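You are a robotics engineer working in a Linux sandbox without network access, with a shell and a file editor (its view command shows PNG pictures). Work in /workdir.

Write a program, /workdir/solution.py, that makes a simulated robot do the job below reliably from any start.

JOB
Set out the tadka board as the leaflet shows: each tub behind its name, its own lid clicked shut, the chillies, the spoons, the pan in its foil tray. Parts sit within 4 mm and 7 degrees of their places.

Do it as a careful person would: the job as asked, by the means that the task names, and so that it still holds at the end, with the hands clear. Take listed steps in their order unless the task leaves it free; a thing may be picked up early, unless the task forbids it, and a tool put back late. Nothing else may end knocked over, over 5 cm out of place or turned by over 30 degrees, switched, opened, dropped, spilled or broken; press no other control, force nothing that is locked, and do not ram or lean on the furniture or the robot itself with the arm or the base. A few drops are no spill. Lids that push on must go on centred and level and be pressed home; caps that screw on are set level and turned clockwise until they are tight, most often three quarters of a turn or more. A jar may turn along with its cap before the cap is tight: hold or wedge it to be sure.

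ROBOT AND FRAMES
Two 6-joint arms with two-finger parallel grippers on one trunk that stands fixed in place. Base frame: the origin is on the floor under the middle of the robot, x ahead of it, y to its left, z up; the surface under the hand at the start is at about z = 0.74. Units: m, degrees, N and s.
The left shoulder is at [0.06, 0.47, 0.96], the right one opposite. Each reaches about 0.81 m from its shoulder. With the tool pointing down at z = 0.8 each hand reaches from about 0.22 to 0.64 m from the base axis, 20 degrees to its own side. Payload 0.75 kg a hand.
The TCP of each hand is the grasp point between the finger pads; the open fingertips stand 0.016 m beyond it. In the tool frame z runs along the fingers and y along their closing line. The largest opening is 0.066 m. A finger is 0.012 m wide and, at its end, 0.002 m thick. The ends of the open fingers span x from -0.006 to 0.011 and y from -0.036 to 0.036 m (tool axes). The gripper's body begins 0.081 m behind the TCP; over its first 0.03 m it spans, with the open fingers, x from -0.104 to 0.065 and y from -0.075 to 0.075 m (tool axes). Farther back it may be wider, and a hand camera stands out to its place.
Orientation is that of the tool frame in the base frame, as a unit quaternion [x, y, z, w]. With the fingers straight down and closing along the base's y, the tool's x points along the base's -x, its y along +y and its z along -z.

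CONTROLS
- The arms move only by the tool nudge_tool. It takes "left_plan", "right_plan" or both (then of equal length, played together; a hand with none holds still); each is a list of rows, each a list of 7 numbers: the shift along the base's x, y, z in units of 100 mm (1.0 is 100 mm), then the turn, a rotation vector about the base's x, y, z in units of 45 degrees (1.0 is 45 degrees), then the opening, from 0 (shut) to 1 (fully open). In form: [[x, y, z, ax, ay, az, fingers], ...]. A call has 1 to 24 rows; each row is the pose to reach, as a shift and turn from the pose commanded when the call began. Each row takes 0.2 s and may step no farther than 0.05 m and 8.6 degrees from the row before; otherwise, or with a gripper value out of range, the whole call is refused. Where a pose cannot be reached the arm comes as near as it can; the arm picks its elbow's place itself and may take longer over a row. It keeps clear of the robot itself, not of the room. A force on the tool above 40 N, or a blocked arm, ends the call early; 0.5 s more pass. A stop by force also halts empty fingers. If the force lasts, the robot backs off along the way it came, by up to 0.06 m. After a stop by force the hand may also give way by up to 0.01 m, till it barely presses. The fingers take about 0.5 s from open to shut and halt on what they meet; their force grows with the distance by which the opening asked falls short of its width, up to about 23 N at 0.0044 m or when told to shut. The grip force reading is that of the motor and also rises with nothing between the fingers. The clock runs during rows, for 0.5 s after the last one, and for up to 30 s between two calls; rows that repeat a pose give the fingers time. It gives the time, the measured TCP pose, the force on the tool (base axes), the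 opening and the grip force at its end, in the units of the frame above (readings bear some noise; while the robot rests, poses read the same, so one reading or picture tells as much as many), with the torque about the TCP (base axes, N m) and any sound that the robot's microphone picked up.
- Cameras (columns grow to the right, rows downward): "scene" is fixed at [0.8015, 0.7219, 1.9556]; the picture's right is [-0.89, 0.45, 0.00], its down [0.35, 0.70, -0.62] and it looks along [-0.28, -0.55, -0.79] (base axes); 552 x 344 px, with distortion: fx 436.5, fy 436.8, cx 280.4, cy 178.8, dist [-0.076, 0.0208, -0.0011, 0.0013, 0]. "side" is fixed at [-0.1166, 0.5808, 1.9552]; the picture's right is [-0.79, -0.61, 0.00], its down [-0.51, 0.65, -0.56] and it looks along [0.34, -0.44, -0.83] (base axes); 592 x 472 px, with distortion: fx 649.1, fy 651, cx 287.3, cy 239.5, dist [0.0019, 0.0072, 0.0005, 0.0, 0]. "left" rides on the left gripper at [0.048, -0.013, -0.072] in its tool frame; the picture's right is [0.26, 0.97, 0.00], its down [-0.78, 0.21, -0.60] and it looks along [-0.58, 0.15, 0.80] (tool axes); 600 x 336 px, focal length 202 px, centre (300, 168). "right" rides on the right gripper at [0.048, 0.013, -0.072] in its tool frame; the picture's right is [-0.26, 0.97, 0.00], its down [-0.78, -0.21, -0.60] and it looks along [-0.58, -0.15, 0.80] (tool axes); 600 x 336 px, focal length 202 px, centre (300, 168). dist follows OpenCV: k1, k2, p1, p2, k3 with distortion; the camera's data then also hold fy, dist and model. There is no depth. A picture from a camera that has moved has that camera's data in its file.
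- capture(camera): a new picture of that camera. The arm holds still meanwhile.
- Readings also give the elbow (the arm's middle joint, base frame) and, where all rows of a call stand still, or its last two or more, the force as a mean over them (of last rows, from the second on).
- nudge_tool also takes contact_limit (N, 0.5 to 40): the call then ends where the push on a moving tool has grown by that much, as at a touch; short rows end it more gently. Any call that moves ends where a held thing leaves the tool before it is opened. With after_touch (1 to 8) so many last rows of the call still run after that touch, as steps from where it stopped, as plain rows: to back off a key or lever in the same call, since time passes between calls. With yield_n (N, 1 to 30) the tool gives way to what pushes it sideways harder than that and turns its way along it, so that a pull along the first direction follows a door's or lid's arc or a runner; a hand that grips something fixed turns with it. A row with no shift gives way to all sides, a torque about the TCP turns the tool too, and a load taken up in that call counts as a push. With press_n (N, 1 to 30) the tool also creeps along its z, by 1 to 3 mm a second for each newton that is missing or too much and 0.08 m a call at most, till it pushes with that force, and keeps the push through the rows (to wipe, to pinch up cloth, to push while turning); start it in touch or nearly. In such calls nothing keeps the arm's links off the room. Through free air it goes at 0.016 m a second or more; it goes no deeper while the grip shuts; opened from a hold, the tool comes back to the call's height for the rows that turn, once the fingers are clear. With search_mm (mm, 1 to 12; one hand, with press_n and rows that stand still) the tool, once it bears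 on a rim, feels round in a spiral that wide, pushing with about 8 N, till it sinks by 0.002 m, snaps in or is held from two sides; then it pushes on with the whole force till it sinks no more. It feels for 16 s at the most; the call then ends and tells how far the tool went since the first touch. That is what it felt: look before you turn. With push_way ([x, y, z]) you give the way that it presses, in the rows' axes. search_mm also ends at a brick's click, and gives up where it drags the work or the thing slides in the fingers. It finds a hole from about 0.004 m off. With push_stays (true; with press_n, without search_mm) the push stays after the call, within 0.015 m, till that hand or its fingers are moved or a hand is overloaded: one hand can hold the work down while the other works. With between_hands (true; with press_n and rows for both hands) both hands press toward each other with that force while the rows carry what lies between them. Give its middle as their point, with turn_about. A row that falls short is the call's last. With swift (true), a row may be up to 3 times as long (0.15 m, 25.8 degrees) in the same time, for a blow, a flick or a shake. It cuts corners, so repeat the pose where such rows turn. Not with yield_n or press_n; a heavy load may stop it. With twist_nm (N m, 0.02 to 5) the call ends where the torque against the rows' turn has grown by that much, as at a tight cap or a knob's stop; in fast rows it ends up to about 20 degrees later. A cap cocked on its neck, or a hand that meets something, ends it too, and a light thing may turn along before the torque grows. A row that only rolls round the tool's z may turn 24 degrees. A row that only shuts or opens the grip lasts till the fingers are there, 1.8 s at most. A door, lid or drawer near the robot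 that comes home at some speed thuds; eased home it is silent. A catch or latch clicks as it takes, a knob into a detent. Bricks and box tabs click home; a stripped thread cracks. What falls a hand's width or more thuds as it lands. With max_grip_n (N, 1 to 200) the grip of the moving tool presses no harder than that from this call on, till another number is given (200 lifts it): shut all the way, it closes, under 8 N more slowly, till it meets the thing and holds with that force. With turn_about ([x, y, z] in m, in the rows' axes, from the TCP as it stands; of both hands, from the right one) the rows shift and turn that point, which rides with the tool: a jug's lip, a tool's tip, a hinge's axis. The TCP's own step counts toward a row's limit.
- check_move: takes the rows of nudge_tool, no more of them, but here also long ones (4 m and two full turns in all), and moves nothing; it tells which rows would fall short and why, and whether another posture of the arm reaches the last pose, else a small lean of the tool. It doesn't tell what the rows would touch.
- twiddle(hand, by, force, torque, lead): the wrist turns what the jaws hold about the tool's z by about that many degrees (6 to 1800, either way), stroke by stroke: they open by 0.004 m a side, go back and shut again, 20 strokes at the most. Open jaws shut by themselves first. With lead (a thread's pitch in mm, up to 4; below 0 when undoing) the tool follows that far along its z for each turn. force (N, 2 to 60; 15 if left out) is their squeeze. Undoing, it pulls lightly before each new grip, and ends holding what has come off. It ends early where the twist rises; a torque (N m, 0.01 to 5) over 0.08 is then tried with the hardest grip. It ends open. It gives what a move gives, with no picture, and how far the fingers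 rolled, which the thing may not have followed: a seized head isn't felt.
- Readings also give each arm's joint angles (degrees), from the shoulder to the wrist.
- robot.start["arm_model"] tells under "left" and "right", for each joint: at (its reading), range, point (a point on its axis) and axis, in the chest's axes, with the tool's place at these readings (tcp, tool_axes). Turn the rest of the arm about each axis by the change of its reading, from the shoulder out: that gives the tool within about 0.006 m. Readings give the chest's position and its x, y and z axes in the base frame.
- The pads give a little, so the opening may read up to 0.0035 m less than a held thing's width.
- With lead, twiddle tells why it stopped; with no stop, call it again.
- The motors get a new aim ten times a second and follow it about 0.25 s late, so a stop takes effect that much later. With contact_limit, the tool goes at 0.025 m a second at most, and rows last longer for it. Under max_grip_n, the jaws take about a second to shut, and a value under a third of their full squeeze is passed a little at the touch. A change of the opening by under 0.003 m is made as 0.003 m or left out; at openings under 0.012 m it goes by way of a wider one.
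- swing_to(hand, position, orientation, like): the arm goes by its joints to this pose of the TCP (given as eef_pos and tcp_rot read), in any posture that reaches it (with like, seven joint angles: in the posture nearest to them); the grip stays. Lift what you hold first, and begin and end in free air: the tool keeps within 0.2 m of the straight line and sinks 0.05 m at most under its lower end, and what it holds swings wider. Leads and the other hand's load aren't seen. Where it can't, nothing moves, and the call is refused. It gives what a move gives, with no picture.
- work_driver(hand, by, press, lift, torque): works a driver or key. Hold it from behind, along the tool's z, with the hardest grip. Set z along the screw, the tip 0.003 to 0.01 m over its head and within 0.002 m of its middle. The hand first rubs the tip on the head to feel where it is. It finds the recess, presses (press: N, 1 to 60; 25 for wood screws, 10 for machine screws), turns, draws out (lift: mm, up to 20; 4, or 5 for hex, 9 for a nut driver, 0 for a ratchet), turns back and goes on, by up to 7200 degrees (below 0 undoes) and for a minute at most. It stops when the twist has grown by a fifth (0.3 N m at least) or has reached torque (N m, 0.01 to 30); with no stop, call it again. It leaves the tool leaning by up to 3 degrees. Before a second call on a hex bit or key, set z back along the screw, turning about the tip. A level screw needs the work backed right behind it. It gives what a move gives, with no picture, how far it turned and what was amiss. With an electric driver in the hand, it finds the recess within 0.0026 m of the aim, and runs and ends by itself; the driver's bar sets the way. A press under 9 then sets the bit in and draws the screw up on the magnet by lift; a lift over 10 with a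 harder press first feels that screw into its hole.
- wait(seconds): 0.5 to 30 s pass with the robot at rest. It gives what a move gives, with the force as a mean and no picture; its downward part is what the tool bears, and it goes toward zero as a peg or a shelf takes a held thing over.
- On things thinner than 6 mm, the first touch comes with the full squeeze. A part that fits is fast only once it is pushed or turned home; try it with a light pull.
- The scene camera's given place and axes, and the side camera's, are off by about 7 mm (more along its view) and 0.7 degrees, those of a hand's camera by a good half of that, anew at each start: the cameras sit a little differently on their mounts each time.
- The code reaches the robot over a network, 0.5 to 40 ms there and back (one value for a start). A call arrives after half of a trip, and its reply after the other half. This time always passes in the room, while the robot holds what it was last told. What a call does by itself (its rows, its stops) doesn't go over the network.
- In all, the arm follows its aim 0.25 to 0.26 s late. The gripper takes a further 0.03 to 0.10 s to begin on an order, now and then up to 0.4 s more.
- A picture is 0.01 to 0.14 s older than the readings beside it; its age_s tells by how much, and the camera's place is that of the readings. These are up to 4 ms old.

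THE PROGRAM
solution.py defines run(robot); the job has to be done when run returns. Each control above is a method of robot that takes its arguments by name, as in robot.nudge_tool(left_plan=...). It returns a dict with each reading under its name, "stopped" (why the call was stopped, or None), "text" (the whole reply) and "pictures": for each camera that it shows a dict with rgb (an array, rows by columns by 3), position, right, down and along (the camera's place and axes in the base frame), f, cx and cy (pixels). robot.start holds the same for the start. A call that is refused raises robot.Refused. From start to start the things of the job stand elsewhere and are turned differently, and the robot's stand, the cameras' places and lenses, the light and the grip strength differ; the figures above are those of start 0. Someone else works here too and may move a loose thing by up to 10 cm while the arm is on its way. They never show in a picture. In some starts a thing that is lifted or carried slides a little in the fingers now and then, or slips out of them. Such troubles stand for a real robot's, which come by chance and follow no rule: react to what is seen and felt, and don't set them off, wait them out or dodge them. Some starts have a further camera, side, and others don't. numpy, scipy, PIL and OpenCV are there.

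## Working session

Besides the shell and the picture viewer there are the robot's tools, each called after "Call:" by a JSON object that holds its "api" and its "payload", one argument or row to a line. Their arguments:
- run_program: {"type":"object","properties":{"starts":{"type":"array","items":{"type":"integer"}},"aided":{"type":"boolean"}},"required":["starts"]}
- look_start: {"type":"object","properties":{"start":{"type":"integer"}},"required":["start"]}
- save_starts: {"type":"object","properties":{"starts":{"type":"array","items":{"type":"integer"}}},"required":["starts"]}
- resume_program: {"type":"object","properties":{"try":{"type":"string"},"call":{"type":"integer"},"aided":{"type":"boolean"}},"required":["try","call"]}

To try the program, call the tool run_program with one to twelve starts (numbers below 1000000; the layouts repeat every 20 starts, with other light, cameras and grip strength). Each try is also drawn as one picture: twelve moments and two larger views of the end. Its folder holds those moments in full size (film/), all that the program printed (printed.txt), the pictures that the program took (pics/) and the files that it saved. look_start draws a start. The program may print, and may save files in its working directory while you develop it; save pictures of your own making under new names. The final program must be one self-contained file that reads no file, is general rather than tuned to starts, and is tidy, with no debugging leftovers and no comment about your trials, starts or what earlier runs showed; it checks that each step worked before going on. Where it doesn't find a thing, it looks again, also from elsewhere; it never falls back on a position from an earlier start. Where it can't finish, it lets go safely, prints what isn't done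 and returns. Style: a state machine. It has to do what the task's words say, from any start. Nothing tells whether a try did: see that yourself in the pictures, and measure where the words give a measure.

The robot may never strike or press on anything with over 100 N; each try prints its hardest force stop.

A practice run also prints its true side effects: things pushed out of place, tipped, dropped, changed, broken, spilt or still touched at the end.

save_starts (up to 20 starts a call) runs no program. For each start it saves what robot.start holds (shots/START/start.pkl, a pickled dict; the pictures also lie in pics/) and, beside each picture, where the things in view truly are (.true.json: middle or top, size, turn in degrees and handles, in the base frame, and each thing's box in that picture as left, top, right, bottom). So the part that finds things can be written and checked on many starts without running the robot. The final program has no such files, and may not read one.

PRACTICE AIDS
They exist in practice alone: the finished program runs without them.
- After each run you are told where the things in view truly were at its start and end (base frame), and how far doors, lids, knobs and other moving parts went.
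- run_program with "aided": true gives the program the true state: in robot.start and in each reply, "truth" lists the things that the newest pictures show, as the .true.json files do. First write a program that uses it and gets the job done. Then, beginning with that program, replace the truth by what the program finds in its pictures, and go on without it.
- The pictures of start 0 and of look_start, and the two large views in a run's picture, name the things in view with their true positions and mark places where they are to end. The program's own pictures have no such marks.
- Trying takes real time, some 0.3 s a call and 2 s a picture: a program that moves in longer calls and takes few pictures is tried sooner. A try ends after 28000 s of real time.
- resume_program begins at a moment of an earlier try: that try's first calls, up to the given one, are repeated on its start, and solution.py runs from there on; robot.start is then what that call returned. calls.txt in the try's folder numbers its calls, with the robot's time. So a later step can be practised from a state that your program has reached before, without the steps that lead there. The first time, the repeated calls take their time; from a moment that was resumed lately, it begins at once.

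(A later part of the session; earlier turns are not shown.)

```bash
cd /workdir/dev; grep -n "def overlay" -A12 util.py | cut -c1-220; python3 - <<'EOF'
from util import *
R,L,F=rec('063'); pan=Pan(Foil()); ims=[]
for n in (7,8,9):
    v=vw('063',n); im=canvas(v,1.0,0.6); P=R[9]['places']['pan']
    o=pan.shape(apply(inverse(P),v.eye)).placed(P); dots(im,v.project(o.points),1.0); ims.append(im)
print(P[:3,3],yaw_of(P)/DEG,truth_of(L[50][2],'pan'))
sheet('p',ims,2)
EOF
```

```text
104:def overlay(v,th,place,size,px=300,solids=()):
105-    c=apply(place,np.vstack(th.clouds).mean(0) if not isinstance(th,Pan) else [.04,0,.03]); im,proj=closeup(v,c,size,px)
106-    o=th.shape(apply(inverse(place),v.eye)).placed(place); o=o[v.sees(o.points,solids)]
107-    if len(o):
108-        off,_=find_edges(v,o,1.5)
109-        for p,e in zip(proj(o.points),off): cv2.circle(im,tuple(np.rint(p).astype(int).tolist()),1,(0,255,0) if abs(e)<.9 else (255,0,255),-1)
110-    return im
111-def fit_shape(items,x0,sd,reaches=(6,4,3,2,1.5),thr=.04):
112-    """items(x) -> list of (view, outline in world); counts may vary with x"""
113-    x=np.array(x0,float); x0=x.copy(); sd=np.array(sd,float)
114-    for reach in reaches:
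115-        M=[]
116-        for v,o in items(x):
[0.37 0.43 0.75] 11.619288835355045 {'name': 'black tadka pan', 'centre': [0.377, 0.386, 0.77], 'size': [0.201, 0.106, 0.043], 'yaw': -84.0, 'tilt': 0, 'foot_top_z': [0.749, 0.792], 'handles': [[0.382, 0.329, 0.784]]}
```

View /workdir/view/p.png

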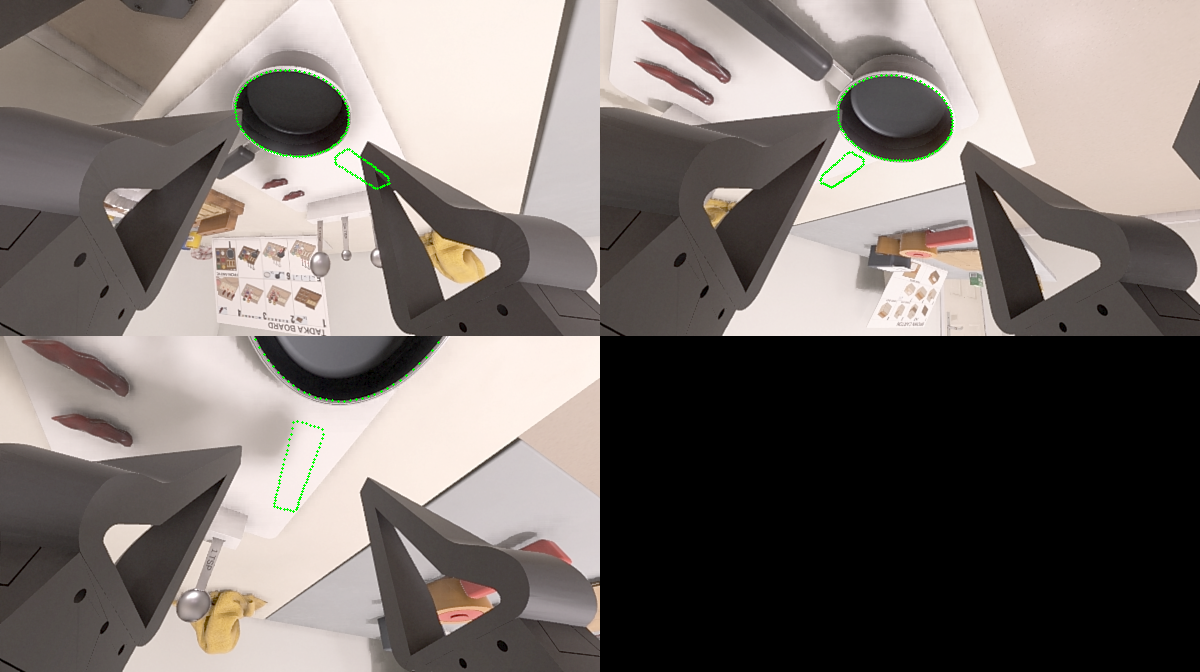

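```bash
cd /workdir; cat src/40_find.py; grep -n "^class Fit" -A28 src/20_vision.py; grep -n "^def fit_outline" -A6 src/20_vision.py;  grep -n "^def sweep" -A24 src/20_vision.py
```

```text
# ----------------------------------------------------------------------------------------------
# Finding a thing anywhere on the table.
# ----------------------------------------------------------------------------------------------
TABLE_AREA = np.array([[0.18, -0.62], [0.82, 0.62]])
SIGHT = 0.45
SLANT = spread([7 * DEG, 7 * DEG, 0], 5 * MM)


def area_round(point, reach):
    return np.clip([point[:2] - reach, point[:2] + reach], *TABLE_AREA)


def clearance(points, solids):
    return np.min([solid.distance(points) for solid in solids] + [np.ones(points.shape[:-1])], 0)


def likely_places(thing, views, solids, rest, height, area, count):
    """The poses, lying in this way, at which the thing's outline best agrees with the views."""
    xs, ys = (np.arange(low, high + thing.grain, thing.grain) for low, high in area.T)
    grid = np.stack(np.meshgrid(xs, ys, [height], indexing="ij"), -1).reshape(-1, 3)
    vacant = clearance(grid + UP * apply(rest.attitude, thing.middle)[2], solids) > 0
    yaws = np.arange(rest.yaws) * rest.period / rest.yaws
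    outline = thing.shape(thing.typical_eye).placed(rest.attitude)
    outline = outline[outline.points[:, 2] >= rest.hidden].thinned(30 + round(200 * thing.reach))
    few = outline.thinned(7)
    total, weight = np.zeros((2, len(grid), len(yaws)), np.float32)
    for view in views:
        slopes = view.slopes(outline.paint, 0.5 * thing.grain / MM)
        offsets = view.eye - grid
        distances = np.linalg.norm(offsets, axis=1)
        ahead = vacant & (-offsets @ view.camera[:3, 2] > 0.4 * distances) & (distances < SIGHT + thing.reach)
        cells, turns = np.nonzero(ahead[:, None] & (total > 0.15 * (weight - 0.6)))
        for first in range(0, len(cells), 8000):
            cell, turn = cells[first:first + 8000], turns[first:first + 8000]
            facing = np.arctan2(offsets[cell, 1], offsets[cell, 0]) if rest.yaws == 1 else yaws[turn]
            agreed, seen = sweep(view, slopes, few, grid[cell], facing)
            hopeful = agreed > 0.17 * seen
            agreed[hopeful], seen[hopeful] = sweep(view, slopes, outline, grid[cell[hopeful]], facing[hopeful])
            nearness = np.minimum(1, (0.25 + thing.reach) / distances[cell]) ** 2
            total[cell, turn] += agreed * nearness
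            weight[cell, turn] += seen * nearness
    scores = (total - 0.2 * weight) / (weight.max(1, keepdims=True) + 1)
    best = peaks_of(scores.max(1).reshape(len(xs), -1), count)
    return [pose(grid[cell], rot_z(yaws[scores[cell].argmax()])) @ rest.attitude
            for cell in best if scores[cell].max() > 0]


def views_of(thing, place, views, solids, count):
    """The views that show most of the thing from nearest."""
    points = apply(place, thing.shape(thing.typical_eye).thinned(24).points)
    worth = [view.sees(points, solids).mean() / norm(view.eye - points.mean(0)) for view in views]
    return [views[k] for k in np.argsort(worth)[::-1][:count] if worth[k] > 0.3 / (SIGHT + thing.reach)]


def fit_thing(thing, guess, views, solids, search=0, leeway=None):
    """Fits a thing that rests about as guessed."""
    views = views_of(thing, guess, views, solids, 5)
    if not views:
        return Fit(guess, guess[:3, 3])
    return fit_outline(views, thing.shape, guess, thing.leeway if leeway is None else leeway,
                       apply(guess, thing.middle), search, solids, tries=2)


def fit_askew(thing, guess, views, solids):
    """Fits a thing that may lean to any side."""
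    leans = np.vstack([np.zeros(3), 12 * DEG * bearings(np.arange(6) * 60 * DEG)])
    guesses = [twisted(guess, np.r_[lean, 0, 0, 0], apply(guess, thing.middle)) for lean in leans]
    return max((fit_thing(thing, guess, views, solids, 16, thing.leeway + SLANT) for guess in guesses),
               key=lambda fit: fit.merit)


def find(thing, views, solids, area):
    """The fit of the thing if the views show it in this area, else None."""
    def worth(fit):
        return fit.matched / (fit.seen + 60) * min(1, 2 * fit.painted)

    doubtful = []
    for rest in thing.rests:
        for height in rest.heights:
            fits = []
            for guess in likely_places(thing, views, solids, rest, height, area, 6):
                socket = [Solid(pose(guess[:3, 3]), (0.03, 0.03, rest.hidden))] if rest.hidden > 0 else []
                fits.append(fit_thing(thing, guess, views, solids + socket, 12 if thing.grain > 8 * MM else 0))
            if fits and thing.accepts(max(fits, key=worth)):
                return max(fits, key=worth)
            doubtful += fits
    fits = [fit_askew(thing, fit.place, views, solids) for fit in sorted(doubtful, key=worth)[-2:]
            if isinstance(thing, Part)]
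    return max((fit for fit in fits if thing.accepts(fit) and fit.share > 0.65), key=worth, default=None)
268:class Fit:
269-    """A fitted pose, how many edge points were in sight and matched, and the spread of its twist."""
270-    place: np.ndarray
271-    centre: np.ndarray
272-    seen: int = 0
273-    matched: int = 0
274-    painted: float = 0.0
275-    covariance: np.ndarray = field(default_factory=lambda: np.eye(6))
276-
277-    @property
278-    def share(self):
279-        return self.matched / max(1, self.seen)
280-
281-    @property
282-    def merit(self):
283-        return self.matched * self.share
284-
285-
286-def spread(turn, shift):
287-    """A covariance of a twist from its standard deviations."""
288-    return np.diag(np.r_[np.broadcast_to(turn, 3), np.broadcast_to(shift, 3)] ** 2 + 1e-14)
289-
290-
291-def spread_along(axes, degrees, millimetres):
292-    """The same, from deviations about and along these axes."""
293-    turn = np.kron(np.eye(2), axes)
294-    return turn @ spread(np.array(degrees) * DEG, np.array(millimetres) * MM) @ turn.T
295-
296-
297:def fit_outline(views, shape, guess, prior, centre=None, search=0, solids=(), tries=1):
298-    """Fits a thing's pose; shape(eye) is its outline in its own frame. Searches in the first view."""
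299-    centre = guess[:3, 3] if centre is None else centre
300-    information = np.linalg.inv(prior)
301-
302-    def in_sight(view, place):
303-        outline = shape(apply(inverse(place), view.eye)).placed(place)
343:def sweep(view, slopes, outline, origins, yaws):
344-    """The summed agreement of the outline set at each origin and yaw, and how much of it is in sight."""
345-    axes = view.camera[:3, :3]
346-    cos, sin = (np.float32(f(yaws))[:, None] for f in (np.cos, np.sin))
347-
348-    def turned(vectors):
349-        parts = (vectors * (1, 1, 0), np.cross(UP, vectors), vectors * UP)
350-        level, quarter, upright = (np.float32(part @ axes).T[:, None] for part in parts)
351-        return level * cos + quarter * sin + upright
352-
353-    x, y, z = turned(outline.points) + np.float32((origins - view.eye) @ axes).T[:, :, None]
354-    z = np.maximum(z, 0.002)
355-    x, y = x / z, y / z
356-    (ax, ay, az), (ix, iy, iz) = turned(outline.along), turned(outline.inward)
357-    across = np.stack([ay - y * az, x * az - ax], -1)
358-    side = np.sign(across[..., 0] * (ix - x * iz) + across[..., 1] * (iy - y * iz))
359-    across *= (side / (np.hypot(across[..., 0], across[..., 1]) + 1e-6))[..., None]
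360-    pixels = np.clip(np.stack([x, y], -1) * view.focal + np.float32(view.centre), -8000, 8000)
361-    found = view.sample(slopes, pixels, cv2.INTER_NEAREST, cv2.BORDER_CONSTANT)
362-    return agreement(found, across, outline.step).mean(1), view.shows(pixels).mean(1)
```

```bash
cd /workdir/dev; python3 - <<'EOF'
from ed import sub
sub('26_','''    seats = ()                                  # ways in which it may sit in its place, in the board's frame
''','''    seats = ()                                  # ways in which it may sit in its place, in the board's frame
    lookalikes = ()                             # turns, in degrees, that leave most of its outline the same
''')
sub('26_','''    rests = (Rest(np.eye(4), 36),)
    grain = 6 * MM
''','''    rests = (Rest(np.eye(4), 36),)
    lookalikes = range(8, 360, 8)
    grain = 6 * MM
''')
sub('40_','''def find(thing,''','''def best_turned(thing, fit, views, solids):
    """Where a fit leaves something to be desired, the best of it and of those that look much like it."""
    turns = thing.lookalikes if fit.share < 0.8 else ()
    return max([fit, *(fit_thing(thing, fit.place @ pose(rotation=rot_z(turn * DEG)), views, solids) for turn in turns)],
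               key=lambda fit: fit.merit)


def find(thing,''')
sub('40_','''                return max(fits, key=worth)
''','''                return best_turned(thing, max(fits, key=worth), views, solids)
''')
sub('45_','''        fit = max(fits, key=lambda fit: fit.merit)
        if fit.share < 0.7''','''        fit = best_turned(thing, max(fits, key=lambda fit: fit.merit), views, solids)
        if fit.share < 0.7''')
EOF
python3 - <<'EOF'
from util import *
R,L,F=rec('063'); j=snap('063',3); pan=j.scene.pan; print(yaw_of(pan.place)/DEG)
V=[vw('063',n) for n in (9,7,8)]; t=time.time(); print(j.scene.refit(pan,V),yaw_of(pan.place)/DEG,time.time()-t)
f=fit_thing(pan,pan.place,V,j.scene.blinds(pan)); print(f.share,f.seen)
R,L,F=rec('015'); j=snap('015',0); pan=j.scene.pan; print(yaw_of(pan.place)/DEG)
V=[vw('015',n) for n in range(1,21)] if 'camera' in R[0] else None
print(V is None)
EOF
cat replay.py | head -20
```

```text
"""replay(run, hook): runs that try's own solution.py on its recorded replies"""
import os,glob,pickle,cv2,types,sys,tempfile
class Stop(BaseException): pass
def replay(run,hook=None,until=10**9):
    d=glob.glob(f'/workdir/runs/{run}*')[0]; L=pickle.load(open(d+'/log.pkl','rb'))
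    F=[f for f in sorted(glob.glob(d+'/pics/*.png'),key=lambda f:int(os.path.basename(f).split('_')[0])) if not os.path.basename(f).startswith('000_')]
    F=F[len(F)-sum(n=='capture' for n,_,_ in L):]
    class R:
        class Refused(Exception): pass
        k=0; p=0; start=L[0][2]
        def __getattr__(s,n):
            def call(**a):
                s.k+=1
                if s.k>=min(until,len(L)): raise Stop
                m,b,r=L[s.k]; assert m==n,(s.k,m,n); r=dict(r)
                if n=='capture': c=a['camera']; r['pictures']={c:dict(r['pictures'][c],rgb=cv2.imread(F[s.p])[...,::-1].copy())}; s.p+=1
                return r
            return call
    os.chdir(tempfile.mkdtemp()); M=types.ModuleType('sol'); sys.modules['sol']=M; exec(compile(open(d+'/solution.py').read(),'sol','exec'),M.__dict__)
    robot=R(); M.ROBOT=robotTraceback (most recent call last):
  File "<stdin>", line 2, in <module>
  File "/workdir/dev/util.py", line 151, in snap
    S=pickle.load(open(f'/workdir/runs/{run}/snap.pkl','rb')); s=S[k]
                  ~~~~^^^^^^^^^^^^^^^^^^^^^^^^^^^^^^^^^^^^^^
FileNotFoundError: [Errno 2] No such file or directory: '/workdir/runs/063/snap.pkl'
```

```bash
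cd /workdir/dev; sed -i "s#^    S=pickle.load(open(f'/workdir/runs/{run}/snap.pkl','rb'))#    S=pickle.load(open(glob.glob(f'/workdir/runs/{run}*/snap.pkl')[0],'rb'))#" util.py; python3 - <<'EOF'
from util import *
R,L,F=rec('063'); j=snap('063',3); pan=j.scene.pan; print(yaw_of(pan.place)/DEG)
V=[vw('063',n) for n in (9,7,8)]; t=time.time(); print(j.scene.refit(pan,V),yaw_of(pan.place)/DEG,time.time()-t)
f=fit_thing(pan,pan.place,V,j.scene.blinds(pan)); print(f.share,f.seen)
R,L,F=rec('015'); j=snap('015',0); pan=j.scene.pan; print(yaw_of(pan.place)/DEG)
V=[vw('015',n,j.calibration) for n in range(1,21)] if 'camera' in R[0] else None
if V is None:
    V=[]
    for n in range(1,21):
        R[n-1].setdefault('camera',None); V.append(vw('015',n,j.calibration))
t=time.time(); j.scene.search(pan,V,TABLE_AREA); print(yaw_of(pan.place)/DEG,time.time()-t)
f=fit_thing(pan,pan.place,V,j.scene.blinds(pan)); print(f.share,f.seen)
EOF
cd ..; python3 dev/build.py dev/trace.py exp/res_015.py exp/x15.py
```

```text
11.355694866938501
True -84.58009275994577 1.3703956604003906
0.9427480916030534 262
11.355694866938501
-84.55421797346224 4.038896799087524
0.8735042735042735 585
```

Call:
{"api": "resume_program", "payload": {
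  "try": "015_start41",
  "call": 215,
  "aided": true
}}

```text
start 41: the program ran to its end; ended at 687 s after 273 calls; force stops 0; side effects: none; picture: runs/064_start41/film.png
truly, at the start (base frame, m): tadka board middle [0.483, 0.03, 0.771], turned -87.0 degrees; ghee tub middle [0.607, -0.195, 0.773], turned -90.0 degrees; hing tub middle [0.527, -0.195, 0.773], turned -90.0 degrees; cumin tub middle [0.607, -0.355, 0.773], turned -90.0 degrees; mustard tub middle [0.527, -0.275, 0.773], turned -90.0 degrees; garlic tub middle [0.539, -0.364, 0.773], turned 158.0 degrees; turmeric tub middle [0.596, -0.288, 0.773], turned 118.0 degrees; large ghee spoon middle [0.609, 0.313, 0.818], turned -92.0 degrees; medium cumin spoon middle [0.61, 0.417, 0.811], turned -92.0 degrees; small hing spoon middle [0.606, 0.366, 0.806], turned -92.0 degrees; foil drip tray middle [0.505, 0.426, 0.762], turned -92.0 degrees; black tadka pan middle [0.377, 0.386, 0.77], turned -84.0 degrees; whole chilli middle [0.433, 0.294, 0.755], turned -101.0 degrees; whole chilli middle [0.485, 0.291, 0.755], turned -92.0 degrees; whole chilli middle [0.538, 0.289, 0.755], turned -83.0 degrees; yellow lid middle [0.367, -0.275, 0.755], turned 90.0 degrees
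truly, at the end (base frame, m): tadka board middle [0.409, 0.003, 0.771], turned -90.0 degrees; ghee tub middle [0.607, -0.195, 0.773], turned -90.0 degrees; hing tub middle [0.527, -0.195, 0.773], turned -90.0 degrees; cumin tub middle [0.422, -0.034, 0.776], turned -94.0 degrees; mustard tub middle [0.527, -0.275, 0.773], turned -90.0 degrees; garlic tub middle [0.539, -0.364, 0.773], turned 157.0 degrees; turmeric tub middle [0.613, -0.263, 0.773], turned 119.0 degrees; large ghee spoon middle [0.609, 0.313, 0.818], turned -92.0 degrees; medium cumin spoon middle [0.61, 0.417, 0.811], turned -92.0 degrees; small hing spoon middle [0.605, 0.366, 0.806], turned -92.0 degrees; foil drip tray middle [0.349, 0.072, 0.773], turned 104.0 degrees; black tadka pan middle [0.305, 0.078, 0.781], turned 179.0 degrees; whole chilli middle [0.46, 0.035, 0.774], turned 0.0 degrees; whole chilli middle [0.485, 0.291, 0.755], turned -92.0 degrees; whole chilli middle [0.538, 0.289, 0.755], turned -83.0 degrees; yellow lid middle [0.367, -0.275, 0.755], turned 90.0 degrees
```

```bash
cd /workdir; cd dev; ./lg.sh 064 | grep -v -E "refit|GRASP|head|lower|held p" | cut -c1-200
```

```text
  nip 4.2/0.1 4.2/0.0 4.5/0.1 4.2/0.0 4.2/0.1 4.5/0.1 4.8/0.1 4.8/0.1 3.3/0.1 3.0/0.1 2.7/3.0
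  w 2.7 g 2.8
  FOIL 8/7y12
  w 21.3 g 30.2
  PAN F 1.0 8/7y12 8/7y12 (5 14|16/1) 8/7y12 8/7y12 8/7y12 8/7y12 (4 3|9/7) 8/7y12 (3 1|8/8) 8/7y12
  PAN F 1.0 8/7y12 (7 13|20/8) 8/7y12 8/7y12 8/7y12 8/7y12 (5 1|8/8) 7/7y12 (2 1|7/9) 8/7y12 (3 -2|6/12) 8/7y12
  UNSEAT 8/7y12 8/7y12 8/7y12
  PAN F 1.0 8/7y12 8/7y13 (5 14|15/0) 8/7y13 8/7y13 8/7y13 8/7y13 (2 4|9/7) 8/7y14 (2 -0|7/10) 8/7y14
  PAN F 1.0 8/7y14 (7 12|20/11) 8/7y14 8/7y14 8/7y14 8/7y14 (5 -1|8/11) 8/7y14 (3 -2|7/12) 8/7y14 (3 -3|6/13) 8/7y14
  UNSEAT 8/7y14 8/7y14 8/7y14
  PAN F 1.0 8/7y14 8/7y14 (8 13|22/13) 8/7y14 8/7y14 8/7y14 8/7y14 (5 -0|9/13) 8/7y14 (4 -3|6/13) 8/7y14
  PAN F 1.0 8/7y14 (7 12|22/13) 8/7y14 8/7y14 8/7y14 8/7y14 (5 -1|8/13) 8/7y14 (5 -3|7/13) 8/7y14 (4 -4|6/14) 8/7y14
  UNSEAT 8/7y14 8/7y14 8/7y14
  PAN F 0.5 8/7y14 8/7y14 (6 13|23/14) 8/7y14 8/7y14 8/7y14 8/7y14 (4 -0|9/14) 8/7y14 (3 -3|6/14) 8/7y14
  PAN F 0.5 8/7y14 (6 13|23/13) 8/7y14 8/7y14 8/7y14 8/7y14 (4 -1|9/14) 8/7y14 (4 -3|6/14) 8/7y14 (3 -3|6/14) 8/7y14
  UNSEAT 8/7y14 8/7y14 8/7y14
  PAN F 0.5 8/7y14 8/7y14 (6 12|21/14) 8/7y14 8/7y14 8/7y14 8/7y14 (4 -1|9/14) 8/7y14 (4 -3|6/14) 8/7y14
  PAN F 0.5 8/7y14 (6 12|22/13) 8/7y14 8/7y14 8/7y14 8/7y14 (3 1|10/14) 8/7y14 (3 -3|7/14) 8/7y14 (2 -3|6/14) 8/7y14
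  UNSEAT 8/7y14 8/7y14 8/7y14
  PAN F 2.0 8/7y14 8/7y14 (9 12|22/13) 8/7y14 8/7y14 8/7y14 8/7y14 (7 -2|8/13) 8/7y14 (7 -3|7/13) 8/7y14
  PAN F 2.0 8/7y14 (10 11|22/13) 8/7y14 8/7y14 8/7y14 8/7y14 (7 -1|9/13) 8/7y14 (6 -3|7/13) 8/7y14 (5 -4|6/14) 8/7y14
  UNSEAT 8/7y14 8/7y14 8/7y14
  PAN F 2.0 8/7y14 8/7y14 (9 12|22/14) 8/7y14 8/7y14 8/7y14 8/7y14 (6 -2|8/14) 8/7y14 (6 -4|7/14) 8/7y14
  PAN F 2.0 8/7y14 (9 12|22/14) 8/7y14 8/7y14 8/7y14 8/7y14 (5 -2|8/14) 8/7y14 (7 -4|7/14) 8/7y14 (5 -4|6/14) 8/7y14
  UNSEAT 8/7y14 8/7y14 8/7y14
  PAN F 1.0 8/7y14 8/7y14 (7 12|22/14) 8/7y14 8/7y14 8/7y14 8/7y14 (4 1|11/14) 8/7y14 (3 -2|8/14) 8/7y14
  PAN F 1.0 8/7y14 (7 13|23/14) 8/7y14 8/7y14 8/7y14 8/7y14 (5 -1|9/14) 8/7y14 (4 -3|7/14) 8/7y14 (3 -5|6/15) 8/7y14
  UNSEAT 8/7y14 8/7y14 8/7y14
  PAN F 1.0 8/7y14 8/7y14 (7 12|23/15) 8/7y14 8/7y14 8/7y14 8/7y14 (4 0|11/15) 8/7y14 (5 -3|8/15) 8/7y14
  PAN F 1.0 8/7y14 (7 12|23/15) 8/7y14 8/7y14 8/7y14 8/7y14 (6 -1|10/15) 8/7y14 (5 -4|7/15) 8/8y14 (4 -5|6/15) 8/8y14
  UNSEAT 8/8y14 8/8y14 8/8y14
real 410s
```

```bash
cd /workdir
python3 - <<'EOF'
s=open('exp/x14.py').read()
head=s[:s.index('def _way')]
tail=s[s.index('Job.open_parts'):]
mid='''
_SETS=[(3,7.5,-3),(3,7.5,-3),(2,7.5,-2),(4,9,-3),(3,5,-3),(4,7.5,-1),(2,9,-4),(3,7.5,-3),(3,7.5,-3)]; _K=[0]; _lw=Job.lower; NUDGES=np.zeros((len(_SETS),2))
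def _way(s,grip):
    near=unit(grip*(1,1,0)); o,h,p=_SETS[min(_K[0],len(_SETS)-1)]
    def stage(tilt,shift,height):
        return twisted(np.eye(4),np.r_[np.cross(UP,near)*tilt*DEG,(near*shift+UP*height)*MM],grip),NO_PUSH
    return [stage(5,-4,24),stage(5,-4,h),stage(5,o,h),stage(2,o,h),stage(-1,o,h),stage(p,o,h),stage(p,o-1,h),stage(p,o-2,h),stage(p,o-3,h),stage(0,0,3)]
Foil.way_in=_way
def _lower2(s,nudge):
    arm=s.transfer.arm; out=[]; mv=arm.move
    def move(*a,**k):
        try: mv(*a,**k)
        finally:
            p=apply(inverse(s.scene.board.place@s.part.goal)@arm.tool,FINGERTIP)/MM
            out.append(_ft(s)+'(%.0f,%.0f)'%(norm(p[:2]),p[2]))
    out.append('%s %s:'%(_SETS[_K[0]],_ft(s)))
    arm.move=move
    try: _lw(s,nudge)
    finally: del arm.move; _log('   ',*out,'w%.1f g%.1f'%(arm.width/MM,arm.grip))
    _K[0]+=1
    return 0. if _K[0]>=len(_SETS) or not s.holds() else 1.
Job.lower=_lower2
def _check(s):
    s.transfer.arm.set_opening(FULL_OPENING); s.look(s.transfer.arm); _log('  FOIL',_ft(s)); return State.END
Job.check=_check
'''
open('exp/x16.py','w').write(head+mid+tail)
EOF
python3 dev/build.py dev/trace.py exp/res_015.py exp/x16.py && python3 -m py_compile solution.py && echo ok
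```

```text
ok
```

Call:
{"api": "resume_program", "payload": {
  "try": "015_start41",
  "call": 215,
  "aided": true
}}

```text
start 41: the program ran to its end; ended at 482 s after 131 calls; force stops 0; side effects: none; picture: runs/065_start41/film.png
truly, at the start (base frame, m): tadka board middle [0.483, 0.03, 0.771], turned -87.0 degrees; ghee tub middle [0.607, -0.195, 0.773], turned -90.0 degrees; hing tub middle [0.527, -0.195, 0.773], turned -90.0 degrees; cumin tub middle [0.607, -0.355, 0.773], turned -90.0 degrees; mustard tub middle [0.527, -0.275, 0.773], turned -90.0 degrees; garlic tub middle [0.539, -0.364, 0.773], turned 158.0 degrees; turmeric tub middle [0.596, -0.288, 0.773], turned 118.0 degrees; large ghee spoon middle [0.609, 0.313, 0.818], turned -92.0 degrees; medium cumin spoon middle [0.61, 0.417, 0.811], turned -92.0 degrees; small hing spoon middle [0.606, 0.366, 0.806], turned -92.0 degrees; foil drip tray middle [0.505, 0.426, 0.762], turned -92.0 degrees; black tadka pan middle [0.377, 0.386, 0.77], turned -84.0 degrees; whole chilli middle [0.433, 0.294, 0.755], turned -101.0 degrees; whole chilli middle [0.485, 0.291, 0.755], turned -92.0 degrees; whole chilli middle [0.538, 0.289, 0.755], turned -83.0 degrees; yellow lid middle [0.367, -0.275, 0.755], turned 90.0 degrees
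truly, at the end (base frame, m): tadka board middle [0.409, 0.003, 0.771], turned -90.0 degrees; ghee tub middle [0.607, -0.195, 0.773], turned -90.0 degrees; hing tub middle [0.527, -0.195, 0.773], turned -90.0 degrees; cumin tub middle [0.422, -0.034, 0.776], turned -94.0 degrees; mustard tub middle [0.527, -0.275, 0.773], turned -90.0 degrees; garlic tub middle [0.539, -0.364, 0.773], turned 157.0 degrees; turmeric tub middle [0.613, -0.263, 0.773], turned 119.0 degrees; large ghee spoon middle [0.609, 0.313, 0.818], turned -92.0 degrees; medium cumin spoon middle [0.61, 0.417, 0.811], turned -92.0 degrees; small hing spoon middle [0.605, 0.366, 0.806], turned -92.0 degrees; foil drip tray middle [0.348, 0.074, 0.766], turned 101.0 degrees; black tadka pan middle [0.377, 0.386, 0.77], turned -84.0 degrees; whole chilli middle [0.46, 0.035, 0.774], turned 0.0 degrees; whole chilli middle [0.485, 0.291, 0.755], turned -92.0 degrees; whole chilli middle [0.538, 0.289, 0.755], turned -83.0 degrees; yellow lid middle [0.367, -0.275, 0.755], turned 90.0 degrees
```

```bash
cd /workdir; cd dev; ./lg.sh 065 | grep -v -E "refit|GRASP|head|lower" | cut -c1-220
```

```text
  nip 4.2/0.6 4.2/0.0 4.5/0.0 4.2/0.1 4.2/0.1 4.5/0.0 3.0/0.3 2.7/2.1 3.0/0.0 2.7/1.5 3.6/0.0 3.0/0.1 2.7/2.8
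  w 2.7 g 2.8
  held p4 0.92/78 r[ 2.1 -0.2 -0.8] s[-1.6  0.1  2.1] w 3.0 board 0.98/48 
  held p5 0.95/78 r[ 2.2 -0.2 -0.8] s[-1.6  0.1  2. ] w 3.0 board 0.99/69 
    (3, 7.5, -3) 32/5y11: 16/5y11(55,25) 18/8y12(59,25) 15/6y13(59,26) 12/4y12(59,25) 11/4y13(59,25) 11/3y13(59,25) 9/3y12(58,25) 8/3y12(58,25) 6/5y12(58,24) 5/5y11(59,20) w2.7 g2.8
  held p6 0.95/80 r[ 2.8  3.1 -1.1] s[-1.8 -0.4  4.8] w 3.0 board 0.99/77 
  held p7 0.91/80 r[ 3.   3.2 -1.2] s[-1.7 -0.2  4.9] w 3.0 board 0.94/84 
    (3, 7.5, -3) 31/5y11: 14/5y11(54,26) 16/6y11(59,27) 15/6y12(59,27) 13/4y12(59,26) 13/5y13(59,26) 15/7y14(60,26) 12/4y13(59,26) 11/4y13(58,28) 10/5y12(58,27) 9/5y13(58,27) 7/7y12(59,22) w2.7 g2.7
  held p8 0.82/79 r[ 3.5  5.  -1.4] s[-3.4 -1.9  3.1] w 3.0 board 0.98/85 
  held p9 0.78/77 r[ 4.8  1.3 -1.8] s[-6.2  0.1  1.2] w 3.0 board 0.91/82 
  held p10 0.78/82 r[ 6.3  2.2 -2.4] s[-3.   1.2  0.2] w 3.0 board 0.82/87 
    (2, 7.5, -2) 28/12y13: 12/12y13(55,22) 14/12y12(60,22) 11/10y13(60,22) 8/8y13(60,22) 8/7y13(60,22) 8/7y13(60,22) 8/7y12(59,22) 7/6y12(59,22) 8/7y11(58,19) w2.7 g3.4
  held p11 0.90/80 r[ 4.   3.1 -1.6] s[-3.  -1.1  4.6] w 3.0 board 0.97/64 
  held p12 0.90/80 r[ 4.4  2.6 -1.6] s[-3.1 -1.4  3.7] w 3.0 board 0.95/84 
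    (4, 9, -3) 30/6y12: 15/7y12(53,27) 17/8y12(60,27) 16/8y12(60,28) 12/5y12(58,28) 15/8y13(61,26) 14/8y14(61,26) 15/8y14(61,26) 10/6y13(59,27) 9/6y13(59,26) 9/6y12(59,26) 8/7y12(58,27) 8/8y12(59,21) w2.7 g2.3
  held p13 0.85/72 r[-2.1  1.2  0.8] s[-3.7 -0.2  0.9] w 3.0 board 0.82/90 
    (3, 5, -3) 22/7y12: 9/8y11(55,19) 7/7y12(59,21) 7/6y12(59,21) 6/5y12(59,20) 5/4y11(58,20) 4/4y11(58,20) 4/4y11(58,20) 4/4y11(58,19) 1/1y11(58,17) w3.0 g3.6
RECOVER foil tray #128 t479
  LOST foil tray
real 173s
```

```bash
cd /workdir
python3 - <<'EOF'
s=open('exp/x14.py').read()
a=s.index('    for trial in range(7):'); b=s.index("        s.calibration.loosen_board(1*MM)")
mid='''    def rub(r,zs=(24,21,18,15.5)):
        L.move(P(45,70,50),P(45,68,26),stride=.012,free=True); L.settle(P(45,66,zs[0]),1.5*MM,1*MM,2); o=[_ft(s),at()]
        for z in zs: L.move(P(45,r,z),stride=.003,free=False); o+=[_ft(s),at()]
        L.move(P(45,67,zs[-1]+1),P(45,68,50),stride=.008,free=False); o.append(_ft(s)); _log('  RUB',r,*o)
    def press(zs):
        L.move(P(45,46,50),P(45,46,22),stride=.012); L.settle(P(45,46,18),1.5*MM,1*MM,2); o=[_ft(s)]
        for k,z in enumerate(zs): L.move(P(45,45-2*k,z),stride=.003,free=False); o+=[_ft(s),at()]
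        L.move(P(45,42,22),P(45,42,50),stride=.012,free=False); o.append(_ft(s)); _log('  PRESS',*o)
    for trial in range(7):
        see(); L.move(P(225,30,50),stride=.015); r=(57,57,55,55,56,56,57)[trial]
        for k in range(2):
            if not _in(s): rub(r-k)
        if not _in(s): press((12,10,9))
        if not _in(s): rub(r-2)
        L.move(P(225,40,50),stride=.015)
'''
open('exp/x17.py','w').write(s[:a]+mid+s[b:])
EOF
python3 dev/build.py dev/trace.py exp/res_015.py exp/x17.py && python3 -m py_compile solution.py && echo ok
```

```text
ok
```

Call:
{"api": "resume_program", "payload": {
  "try": "015_start41",
  "call": 215,
  "aided": true
}}

```text
start 41: the program ran to its end; ended at 442 s after 70 calls; force stops 0; side effects: none; picture: runs/066_start41/film.png
truly, at the start (base frame, m): tadka board middle [0.483, 0.03, 0.771], turned -87.0 degrees; ghee tub middle [0.607, -0.195, 0.773], turned -90.0 degrees; hing tub middle [0.527, -0.195, 0.773], turned -90.0 degrees; cumin tub middle [0.607, -0.355, 0.773], turned -90.0 degrees; mustard tub middle [0.527, -0.275, 0.773], turned -90.0 degrees; garlic tub middle [0.539, -0.364, 0.773], turned 158.0 degrees; turmeric tub middle [0.596, -0.288, 0.773], turned 118.0 degrees; large ghee spoon middle [0.609, 0.313, 0.818], turned -92.0 degrees; medium cumin spoon middle [0.61, 0.417, 0.811], turned -92.0 degrees; small hing spoon middle [0.606, 0.366, 0.806], turned -92.0 degrees; foil drip tray middle [0.505, 0.426, 0.762], turned -92.0 degrees; black tadka pan middle [0.377, 0.386, 0.77], turned -84.0 degrees; whole chilli middle [0.433, 0.294, 0.755], turned -101.0 degrees; whole chilli middle [0.485, 0.291, 0.755], turned -92.0 degrees; whole chilli middle [0.538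, 0.289, 0.755], turned -83.0 degrees; yellow lid middle [0.367, -0.275, 0.755], turned 90.0 degrees
truly, at the end (base frame, m): tadka board middle [0.408, 0.003, 0.771], turned -90.0 degrees; ghee tub middle [0.607, -0.195, 0.773], turned -90.0 degrees; hing tub middle [0.527, -0.195, 0.773], turned -90.0 degrees; cumin tub middle [0.422, -0.034, 0.776], turned -94.0 degrees; mustard tub middle [0.527, -0.275, 0.773], turned -90.0 degrees; garlic tub middle [0.539, -0.364, 0.773], turned 157.0 degrees; turmeric tub middle [0.613, -0.263, 0.773], turned 119.0 degrees; large ghee spoon middle [0.609, 0.313, 0.818], turned -92.0 degrees; medium cumin spoon middle [0.61, 0.417, 0.811], turned -92.0 degrees; small hing spoon middle [0.605, 0.366, 0.806], turned -92.0 degrees; foil drip tray middle [0.347, 0.074, 0.772], turned 101.0 degrees; black tadka pan middle [0.377, 0.386, 0.77], turned -84.0 degrees; whole chilli middle [0.46, 0.035, 0.774], turned 0.0 degrees; whole chilli middle [0.485, 0.291, 0.755], turned -92.0 degrees; whole chilli middle [0.538, 0.289, 0.755], turned -83.0 degrees; yellow lid middle [0.367, -0.275, 0.755], turned 90.0 degrees
```

```bash
cd /workdir; cd dev; ./lg.sh 066 | grep -v -E "refit|GRASP|head|lower" | cut -c1-220
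```

```text
  nip 4.2/0.1 4.2/0.2 4.5/0.2 4.2/0.1 4.2/0.1 4.5/0.0 4.8/0.1 4.8/0.1 3.3/0.1 2.7/1.3 3.6/0.0 3.3/0.1 3.0/0.7 3.6/0.1 2.7/0.9 2.7/3.3
  w 2.7 g 2.9
  held p4 0.94/79 r[ 1.8 -0.9 -0.7] s[-1.   0.5  0.5] w 2.7 board 0.98/43 
  held p5 0.91/78 r[ 1.1  0.  -0.4] s[-1.5 -0.   2.2] w 2.7 board 0.96/49 
  SEE True 7/6y11 low 254 tilt 3.4 [0.  1.3 7.8]
RECOVER foil tray #62 t431
  !! Setback there is no clear way
RECOVER foil tray #66 t435
real 70s
```

```bash
cd /workdir; tail -12 runs/066_start41/log.txt | cut -c1-200; cd dev; python3 - <<'EOF'
from util import *
R,L,F=rec('066')
for i in range(56,66):
    n,k,r=L[i]; print(i,n,r.get('left_gripper_width'),r.get('left_eef_pos'),r.get('left_joint angles'),r.get('stopped'),'out of reach' in r['text'])
EOF
```

```text
  held p4 0.94/79 r[ 1.8 -0.9 -0.7] s[-1.   0.5  0.5] w 2.7 board 0.98/43 
  held p5 0.91/78 r[ 1.1  0.  -0.4] s[-1.5 -0.   2.2] w 2.7 board 0.96/49 
  lower [0. 0.] -> -0.4 r[ 0.5  0.2 -0. ] s[-1.4  0.8 -1.4] [-2.4, 2.0, 1.3]
  refit foil tray p6 ok 0.84/69 0.65/72 0.85/93 0.86/70 0.61/77 0.70/69 0.64/72 0.79/70 0.62/72 0.82/80 0.58/79 0.84/83 0.65/81 0.76/92 0.57/91 0.84/92 0.53/89 0.75/85 0.60/84 change r[-2.9 -2.2 75. ]
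  SEE True 7/6y11 low 254 tilt 3.4 [0.  1.3 7.8]
RECOVER foil tray #62 t431
PLAN foil tray #66 t435
  right head 61->45 lean 21 off 0mm 15d cpu 1.4
APPROACH foil tray #66 t435
  !! Setback there is no clear way
RECOVER foil tray #66 t435
real 70s
56 nudge_tool 0.066 [0.3355, 0.0872, 0.8316] [52.8, 42.0, 0.0, 71.2, 3.6, 81.1, 7.6] None False
57 capture None None None None False
58 nudge_tool 0.0 [0.3371, 0.0864, 0.8313] [52.6, 42.2, 0.0, 70.8, 3.7, 81.2, 7.8] None False
59 nudge_tool 0.0 [0.3361, 0.088, 0.815] [52.6, 43.1, 0.0, 72.4, 3.7, 78.4, 7.8] None False
60 nudge_tool 0.0 [0.4055, 0.022, 0.8027] [51.3, 70.6, 0.0, 20.3, 3.1, 99.9, 6.9] None False
61 nudge_tool 0.0 [0.404, 0.0234, 0.798] [51.3, 71.1, 0.0, 20.3, 3.3, 100.0, 6.9] None False
62 nudge_tool 0.0 [0.404, 0.0233, 0.798] [51.3, 71.3, 0.0, 20.0, 3.3, 100.1, 6.9] None True
63 nudge_tool 0.0 [0.4, 0.0243, 0.7827] [51.1, 68.8, 0.0, 27.8, 4.4, 94.6, 6.2] None False
64 nudge_tool 0.0 [0.4002, 0.0237, 0.7814] [51.1, 68.8, 0.0, 28.1, 4.5, 94.2, 6.2] None False
65 nudge_tool 0.0102 [0.4014, 0.0225, 0.7853] [51.1, 69.0, 0.0, 26.9, 4.4, 94.9, 6.2] None False
```

```bash
cd /workdir; python3 - <<'EOF'
s=open('exp/x14.py').read()
a=s.index('def _stir'); b=s.index("Job.check=_stir")
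mid='''def _stir(s):
    L=s.arms[1]; foil=s.scene.foil; rng=np.random.default_rng(1); W=30*MM; s.take_turn(L); s.transfer.arm=L
    def G(): return s.scene.board.place@foil.goal
    def P(b,r,z,side=-1,b0=45):
        return G()@pinch((bearings(b*DEG)*r+UP*z)*MM+side*bearings(b0*DEG)*W/2,(b0+90)*DEG,12*DEG)
    def out(b): return s.scene.board.place[:3,:3]@bearings(b*DEG)
    def at(side=-1):
        p=(apply(inverse(G())@L.tool,FINGERTIP)-side*bearings(45*DEG)*W/2)/MM
        return '(%.0f %.0f)'%(norm(p[:2]),p[2])
    def go(*a,**k):
        with contextlib.suppress(Slip): L.move(*a,**k)
    def see():
        L.opening=FULL_OPENING; s.travel(L,backed(P(45,60,30),.05)); s.look(L); L.set_opening(W)
    def rub(F,zs=(24,21,18,15.5)):
        go(P(45,70,50),P(45,68,26),stride=.012); L.settle(P(45,66,zs[0]),1.5*MM,1*MM,2); o=[_ft(s),at()]
        for z in zs: go(P(45,58,z),stride=.003,free=False,push=F*out(225)); o+=[_ft(s),at()]
        go(P(45,67,zs[-1]+1),stride=.008,free=False); o.append(_ft(s)); go(P(45,68,50),stride=.012,free=False); _log('  RUB',F,*o)
    def press(zs):
        go(P(45,46,50),P(45,46,22),stride=.012); L.settle(P(45,46,18),1.5*MM,1*MM,2); o=[_ft(s)]
        for k,z in enumerate(zs): go(P(45,46,z),stride=.003,free=False,push=.5*k*out(225)); o+=[_ft(s),at()]
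        go(P(45,44,22),P(45,44,50),stride=.012,free=False); o.append(_ft(s)); _log('  PRESS',*o)
    for trial in range(7):
        see(); F=(1.5,1.5,2.5,2.5,1.,2.,2.)[trial]
        for k in range(2):
            if not _in(s): rub(F+.5*k)
        if not _in(s): press((12,10,9))
        if not _in(s): rub(F+1)
        s.calibration.loosen_board(1*MM); o=[]
        for k in range(3):
            if k and not _in(s): break
            b2=45+rng.choice([-1,1])*rng.uniform(5,20)
            go(P(45,30,52),P(45,10,24),stride=.012,free=False)
            for b in (45,b2): go(P(b,-66-3*k+2*W/MM/2,24),stride=.006,free=False,push=.6*out(225)); o.append(_ft(s))
            go(P(45,0,24),P(45,0,52),stride=.012,free=False); o.append(_ft(s))
        _log('  UNSEAT',*o)
    return State.END
'''
open('exp/x17.py','w').write(s[:a]+mid+s[b:])
EOF
grep -n "^def pinch" -A5 src/24_gripper.py; python3 dev/build.py dev/trace.py exp/res_015.py exp/x17.py && python3 -m py_compile solution.py && echo ok; cd dev; python3 - <<'EOF'
from util import *
j=snap('066',-1); G=j.scene.board.place@j.scene.foil.goal; W=.03
def P(b,r,z,side=-1,b0=45): return G@pinch((bearings(b*DEG)*r+UP*z)*MM+side*bearings(b0*DEG)*W/2,(b0+90)*DEG,12*DEG)
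for t in (P(45,70,50),P(45,58,15),P(45,-36,24),P(25,-42,24),P(65,-42,24),backed(P(45,60,30),.05)): print(t[:3,3],yaw_of(t)/DEG,slack(j.arms[1].joints(t))/DEG,j.arms[1].joints(t)/DEG)
EOF
```

```text
44:def pinch(point, heading, lean, depth=0.0):
45-    """The tool's pose with the point between its fingers, this deep behind their tips."""
46-    rotation = tool_rotation(heading, lean)
47-    return pose(point - rotation @ (FINGERTIP - depth * UP), rotation)
48-
49-
ok
[0.39 0.03 0.82] 45.34544420294745 35.43475077527323 [56.67 51.07 55.43  1.38 60.97 12.97]
[0.38 0.04 0.78] 45.34544420294745 35.214036773423395 [57.89 54.75 55.21  1.01 57.57 14.49]
[0.31 0.11 0.79] 45.34544420294745 16.221656959616414 [66.78 63.31 36.22 -0.63 68.54 23.31]
[0.32 0.12 0.79] 45.34544420294745 -23.71653869984905 [66.56 75.63 11.28 -0.34 80.92 22.12]
[0.3  0.1  0.79] 45.34544420294745 25.128421058602473 [67.64 58.84 45.13 -0.96 64.18 24.61]
[0.37 0.03 0.85] 45.34544420294745 37.555814212419364 [57.9  46.98 57.56  1.15 63.   14.2 ]
```

```bash
cd /workdir; sed -i 's/b2=45+rng.choice(\[-1,1\])\*rng.uniform(5,20)/b2=45+rng.uniform(0,25)/; s/(b0+90)\*DEG,12\*DEG/(b0+90)*DEG,20*DEG/' exp/x17.py; python3 dev/build.py dev/trace.py exp/res_015.py exp/x17.py && python3 -m py_compile solution.py && grep -c "20\*DEG)" exp/x17.py
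```

```text
1
```

Call:
{"api": "resume_program", "payload": {
  "try": "015_start41",
  "call": 215,
  "aided": true
}}

```text
start 41: the program ran to its end; ended at 404 s after 48 calls; force stops 0; side effects: none; picture: runs/067_start41/film.png
truly, at the start (base frame, m): tadka board middle [0.483, 0.03, 0.771], turned -87.0 degrees; ghee tub middle [0.607, -0.195, 0.773], turned -90.0 degrees; hing tub middle [0.527, -0.195, 0.773], turned -90.0 degrees; cumin tub middle [0.607, -0.355, 0.773], turned -90.0 degrees; mustard tub middle [0.527, -0.275, 0.773], turned -90.0 degrees; garlic tub middle [0.539, -0.364, 0.773], turned 158.0 degrees; turmeric tub middle [0.596, -0.288, 0.773], turned 118.0 degrees; large ghee spoon middle [0.609, 0.313, 0.818], turned -92.0 degrees; medium cumin spoon middle [0.61, 0.417, 0.811], turned -92.0 degrees; small hing spoon middle [0.606, 0.366, 0.806], turned -92.0 degrees; foil drip tray middle [0.505, 0.426, 0.762], turned -92.0 degrees; black tadka pan middle [0.377, 0.386, 0.77], turned -84.0 degrees; whole chilli middle [0.433, 0.294, 0.755], turned -101.0 degrees; whole chilli middle [0.485, 0.291, 0.755], turned -92.0 degrees; whole chilli middle [0.538, 0.289, 0.755], turned -83.0 degrees; yellow lid middle [0.367, -0.275, 0.755], turned 90.0 degrees
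truly, at the end (base frame, m): tadka board middle [0.408, 0.003, 0.771], turned -90.0 degrees; ghee tub middle [0.607, -0.195, 0.773], turned -90.0 degrees; hing tub middle [0.527, -0.195, 0.773], turned -90.0 degrees; cumin tub middle [0.422, -0.034, 0.776], turned -94.0 degrees; mustard tub middle [0.527, -0.275, 0.773], turned -90.0 degrees; garlic tub middle [0.539, -0.364, 0.773], turned 157.0 degrees; turmeric tub middle [0.613, -0.263, 0.773], turned 119.0 degrees; large ghee spoon middle [0.609, 0.313, 0.818], turned -92.0 degrees; medium cumin spoon middle [0.61, 0.417, 0.811], turned -92.0 degrees; small hing spoon middle [0.605, 0.366, 0.806], turned -92.0 degrees; foil drip tray middle [0.508, 0.424, 0.762], turned -97.0 degrees; black tadka pan middle [0.377, 0.386, 0.77], turned -84.0 degrees; whole chilli middle [0.46, 0.035, 0.774], turned 0.0 degrees; whole chilli middle [0.485, 0.291, 0.755], turned -92.0 degrees; whole chilli middle [0.538, 0.289, 0.755], turned -83.0 degrees; yellow lid middle [0.367, -0.275, 0.755], turned 90.0 degrees
```

```bash
cd /workdir; cut -c1-200 runs/067_start41/log.txt | tail -32
```

```text
PLAN foil tray #0 t349
  left head 30->-135 lean 20 off 0mm 75d cpu 1.0
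APPROACH foil tray #0 t349
  refit foil tray p3 ok 0.85/295 change r[-0. -0.  0.] s[-1.2  0.3  0.4] 
GRASP foil tray #6 t358
  nip 4.2/0.0 4.2/0.0 4.5/0.0 4.2/0.1 4.2/0.1 4.5/0.0 4.8/0.1 4.8/0.1 3.3/0.1 3.0/1.5 3.9/0.0 3.6/0.0 2.7/1.5 3.0/0.1 3.3/0.3 2.7/1.2 2.7/3.2
  w 2.7 g 3.4
CARRY foil tray #44 t400
  EVENT left stopped in row 4 (left hand): the held thing left the tool None
  !! Slip stopped in row 4 (left hand): the held thing left the tool; the commanded pose i
RECOVER foil tray #45 t401
  LOST foil tray
real 44s
```

```bash
cd /workdir; cat dev/resume.py; python3 dev/resume.py 066 66 ; cp exp/res.py exp/res_066.py; cat >> exp/x17.py <<'EOF'
def _enter(s):
    s.transfer=Transfer(s.arms[1],None,None,None); s.part=s.scene.foil
    try: return _stir(s)
    except Setback: _log(traceback.format_exc()[-400:]); return State.END
Job.choose=_enter
EOF
python3 dev/build.py dev/trace.py exp/res_066.py exp/x17.py && python3 -m py_compile solution.py; tail -2 runs/066_start41/calls.txt
```

```text
"""resume.py RUN 'part' [nth]: writes exp/res.py with the job's state before that part is planned"""
import sys,base64
from util import *
run=os.path.basename(glob.glob(f'/workdir/runs/{sys.argv[1]}*')[0]); S=pickle.load(open(f'/workdir/runs/{run}/snap.pkl','rb'))
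ks=[k for k,s in enumerate(S) if s[2]=='plan' and snap(run,k).part.name==sys.argv[2]] if not sys.argv[2].isdigit() else [k for k,s in enumerate(S) if s[0]==int(sys.argv[2])]
k=ks[int(sys.argv[3]) if len(sys.argv)>3 else 0]
open('/workdir/exp/res.py','w').write(f'RESUME={base64.b64encode(S[k][3])!r}\n'); print(run,'call',S[k][0],len(S[k][3]))
066_start41 call 66 127449
284 440.5 s nudge_tool
285 441.8 s nudge_tool
```

Call:
{"api": "resume_program", "payload": {
  "try": "066_start41",
  "call": 281,
  "aided": true
}}

```text
start 41: the program ran to its end; ended at 436 s after 0 calls; force stops 0; side effects: none; picture: runs/068_start41/film.png
truly, at the start (base frame, m): tadka board middle [0.483, 0.03, 0.771], turned -87.0 degrees; ghee tub middle [0.607, -0.195, 0.773], turned -90.0 degrees; hing tub middle [0.527, -0.195, 0.773], turned -90.0 degrees; cumin tub middle [0.607, -0.355, 0.773], turned -90.0 degrees; mustard tub middle [0.527, -0.275, 0.773], turned -90.0 degrees; garlic tub middle [0.539, -0.364, 0.773], turned 158.0 degrees; turmeric tub middle [0.596, -0.288, 0.773], turned 118.0 degrees; large ghee spoon middle [0.609, 0.313, 0.818], turned -92.0 degrees; medium cumin spoon middle [0.61, 0.417, 0.811], turned -92.0 degrees; small hing spoon middle [0.606, 0.366, 0.806], turned -92.0 degrees; foil drip tray middle [0.505, 0.426, 0.762], turned -92.0 degrees; black tadka pan middle [0.377, 0.386, 0.77], turned -84.0 degrees; whole chilli middle [0.433, 0.294, 0.755], turned -101.0 degrees; whole chilli middle [0.485, 0.291, 0.755], turned -92.0 degrees; whole chilli middle [0.538, 0.289, 0.755], turned -83.0 degrees; yellow lid middle [0.367, -0.275, 0.755], turned 90.0 degrees
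truly, at the end (base frame, m): tadka board middle [0.408, 0.003, 0.771], turned -90.0 degrees; ghee tub middle [0.607, -0.195, 0.773], turned -90.0 degrees; hing tub middle [0.527, -0.195, 0.773], turned -90.0 degrees; cumin tub middle [0.422, -0.034, 0.776], turned -94.0 degrees; mustard tub middle [0.527, -0.275, 0.773], turned -90.0 degrees; garlic tub middle [0.539, -0.364, 0.773], turned 157.0 degrees; turmeric tub middle [0.613, -0.263, 0.773], turned 119.0 degrees; large ghee spoon middle [0.609, 0.313, 0.818], turned -92.0 degrees; medium cumin spoon middle [0.61, 0.417, 0.811], turned -92.0 degrees; small hing spoon middle [0.605, 0.366, 0.806], turned -92.0 degrees; foil drip tray middle [0.347, 0.074, 0.772], turned 102.0 degrees; black tadka pan middle [0.377, 0.386, 0.77], turned -84.0 degrees; whole chilli middle [0.46, 0.035, 0.774], turned 0.0 degrees; whole chilli middle [0.485, 0.291, 0.755], turned -92.0 degrees; whole chilli middle [0.538, 0.289, 0.755], turned -83.0 degrees; yellow lid middle [0.367, -0.275, 0.755], turned 90.0 degrees
```

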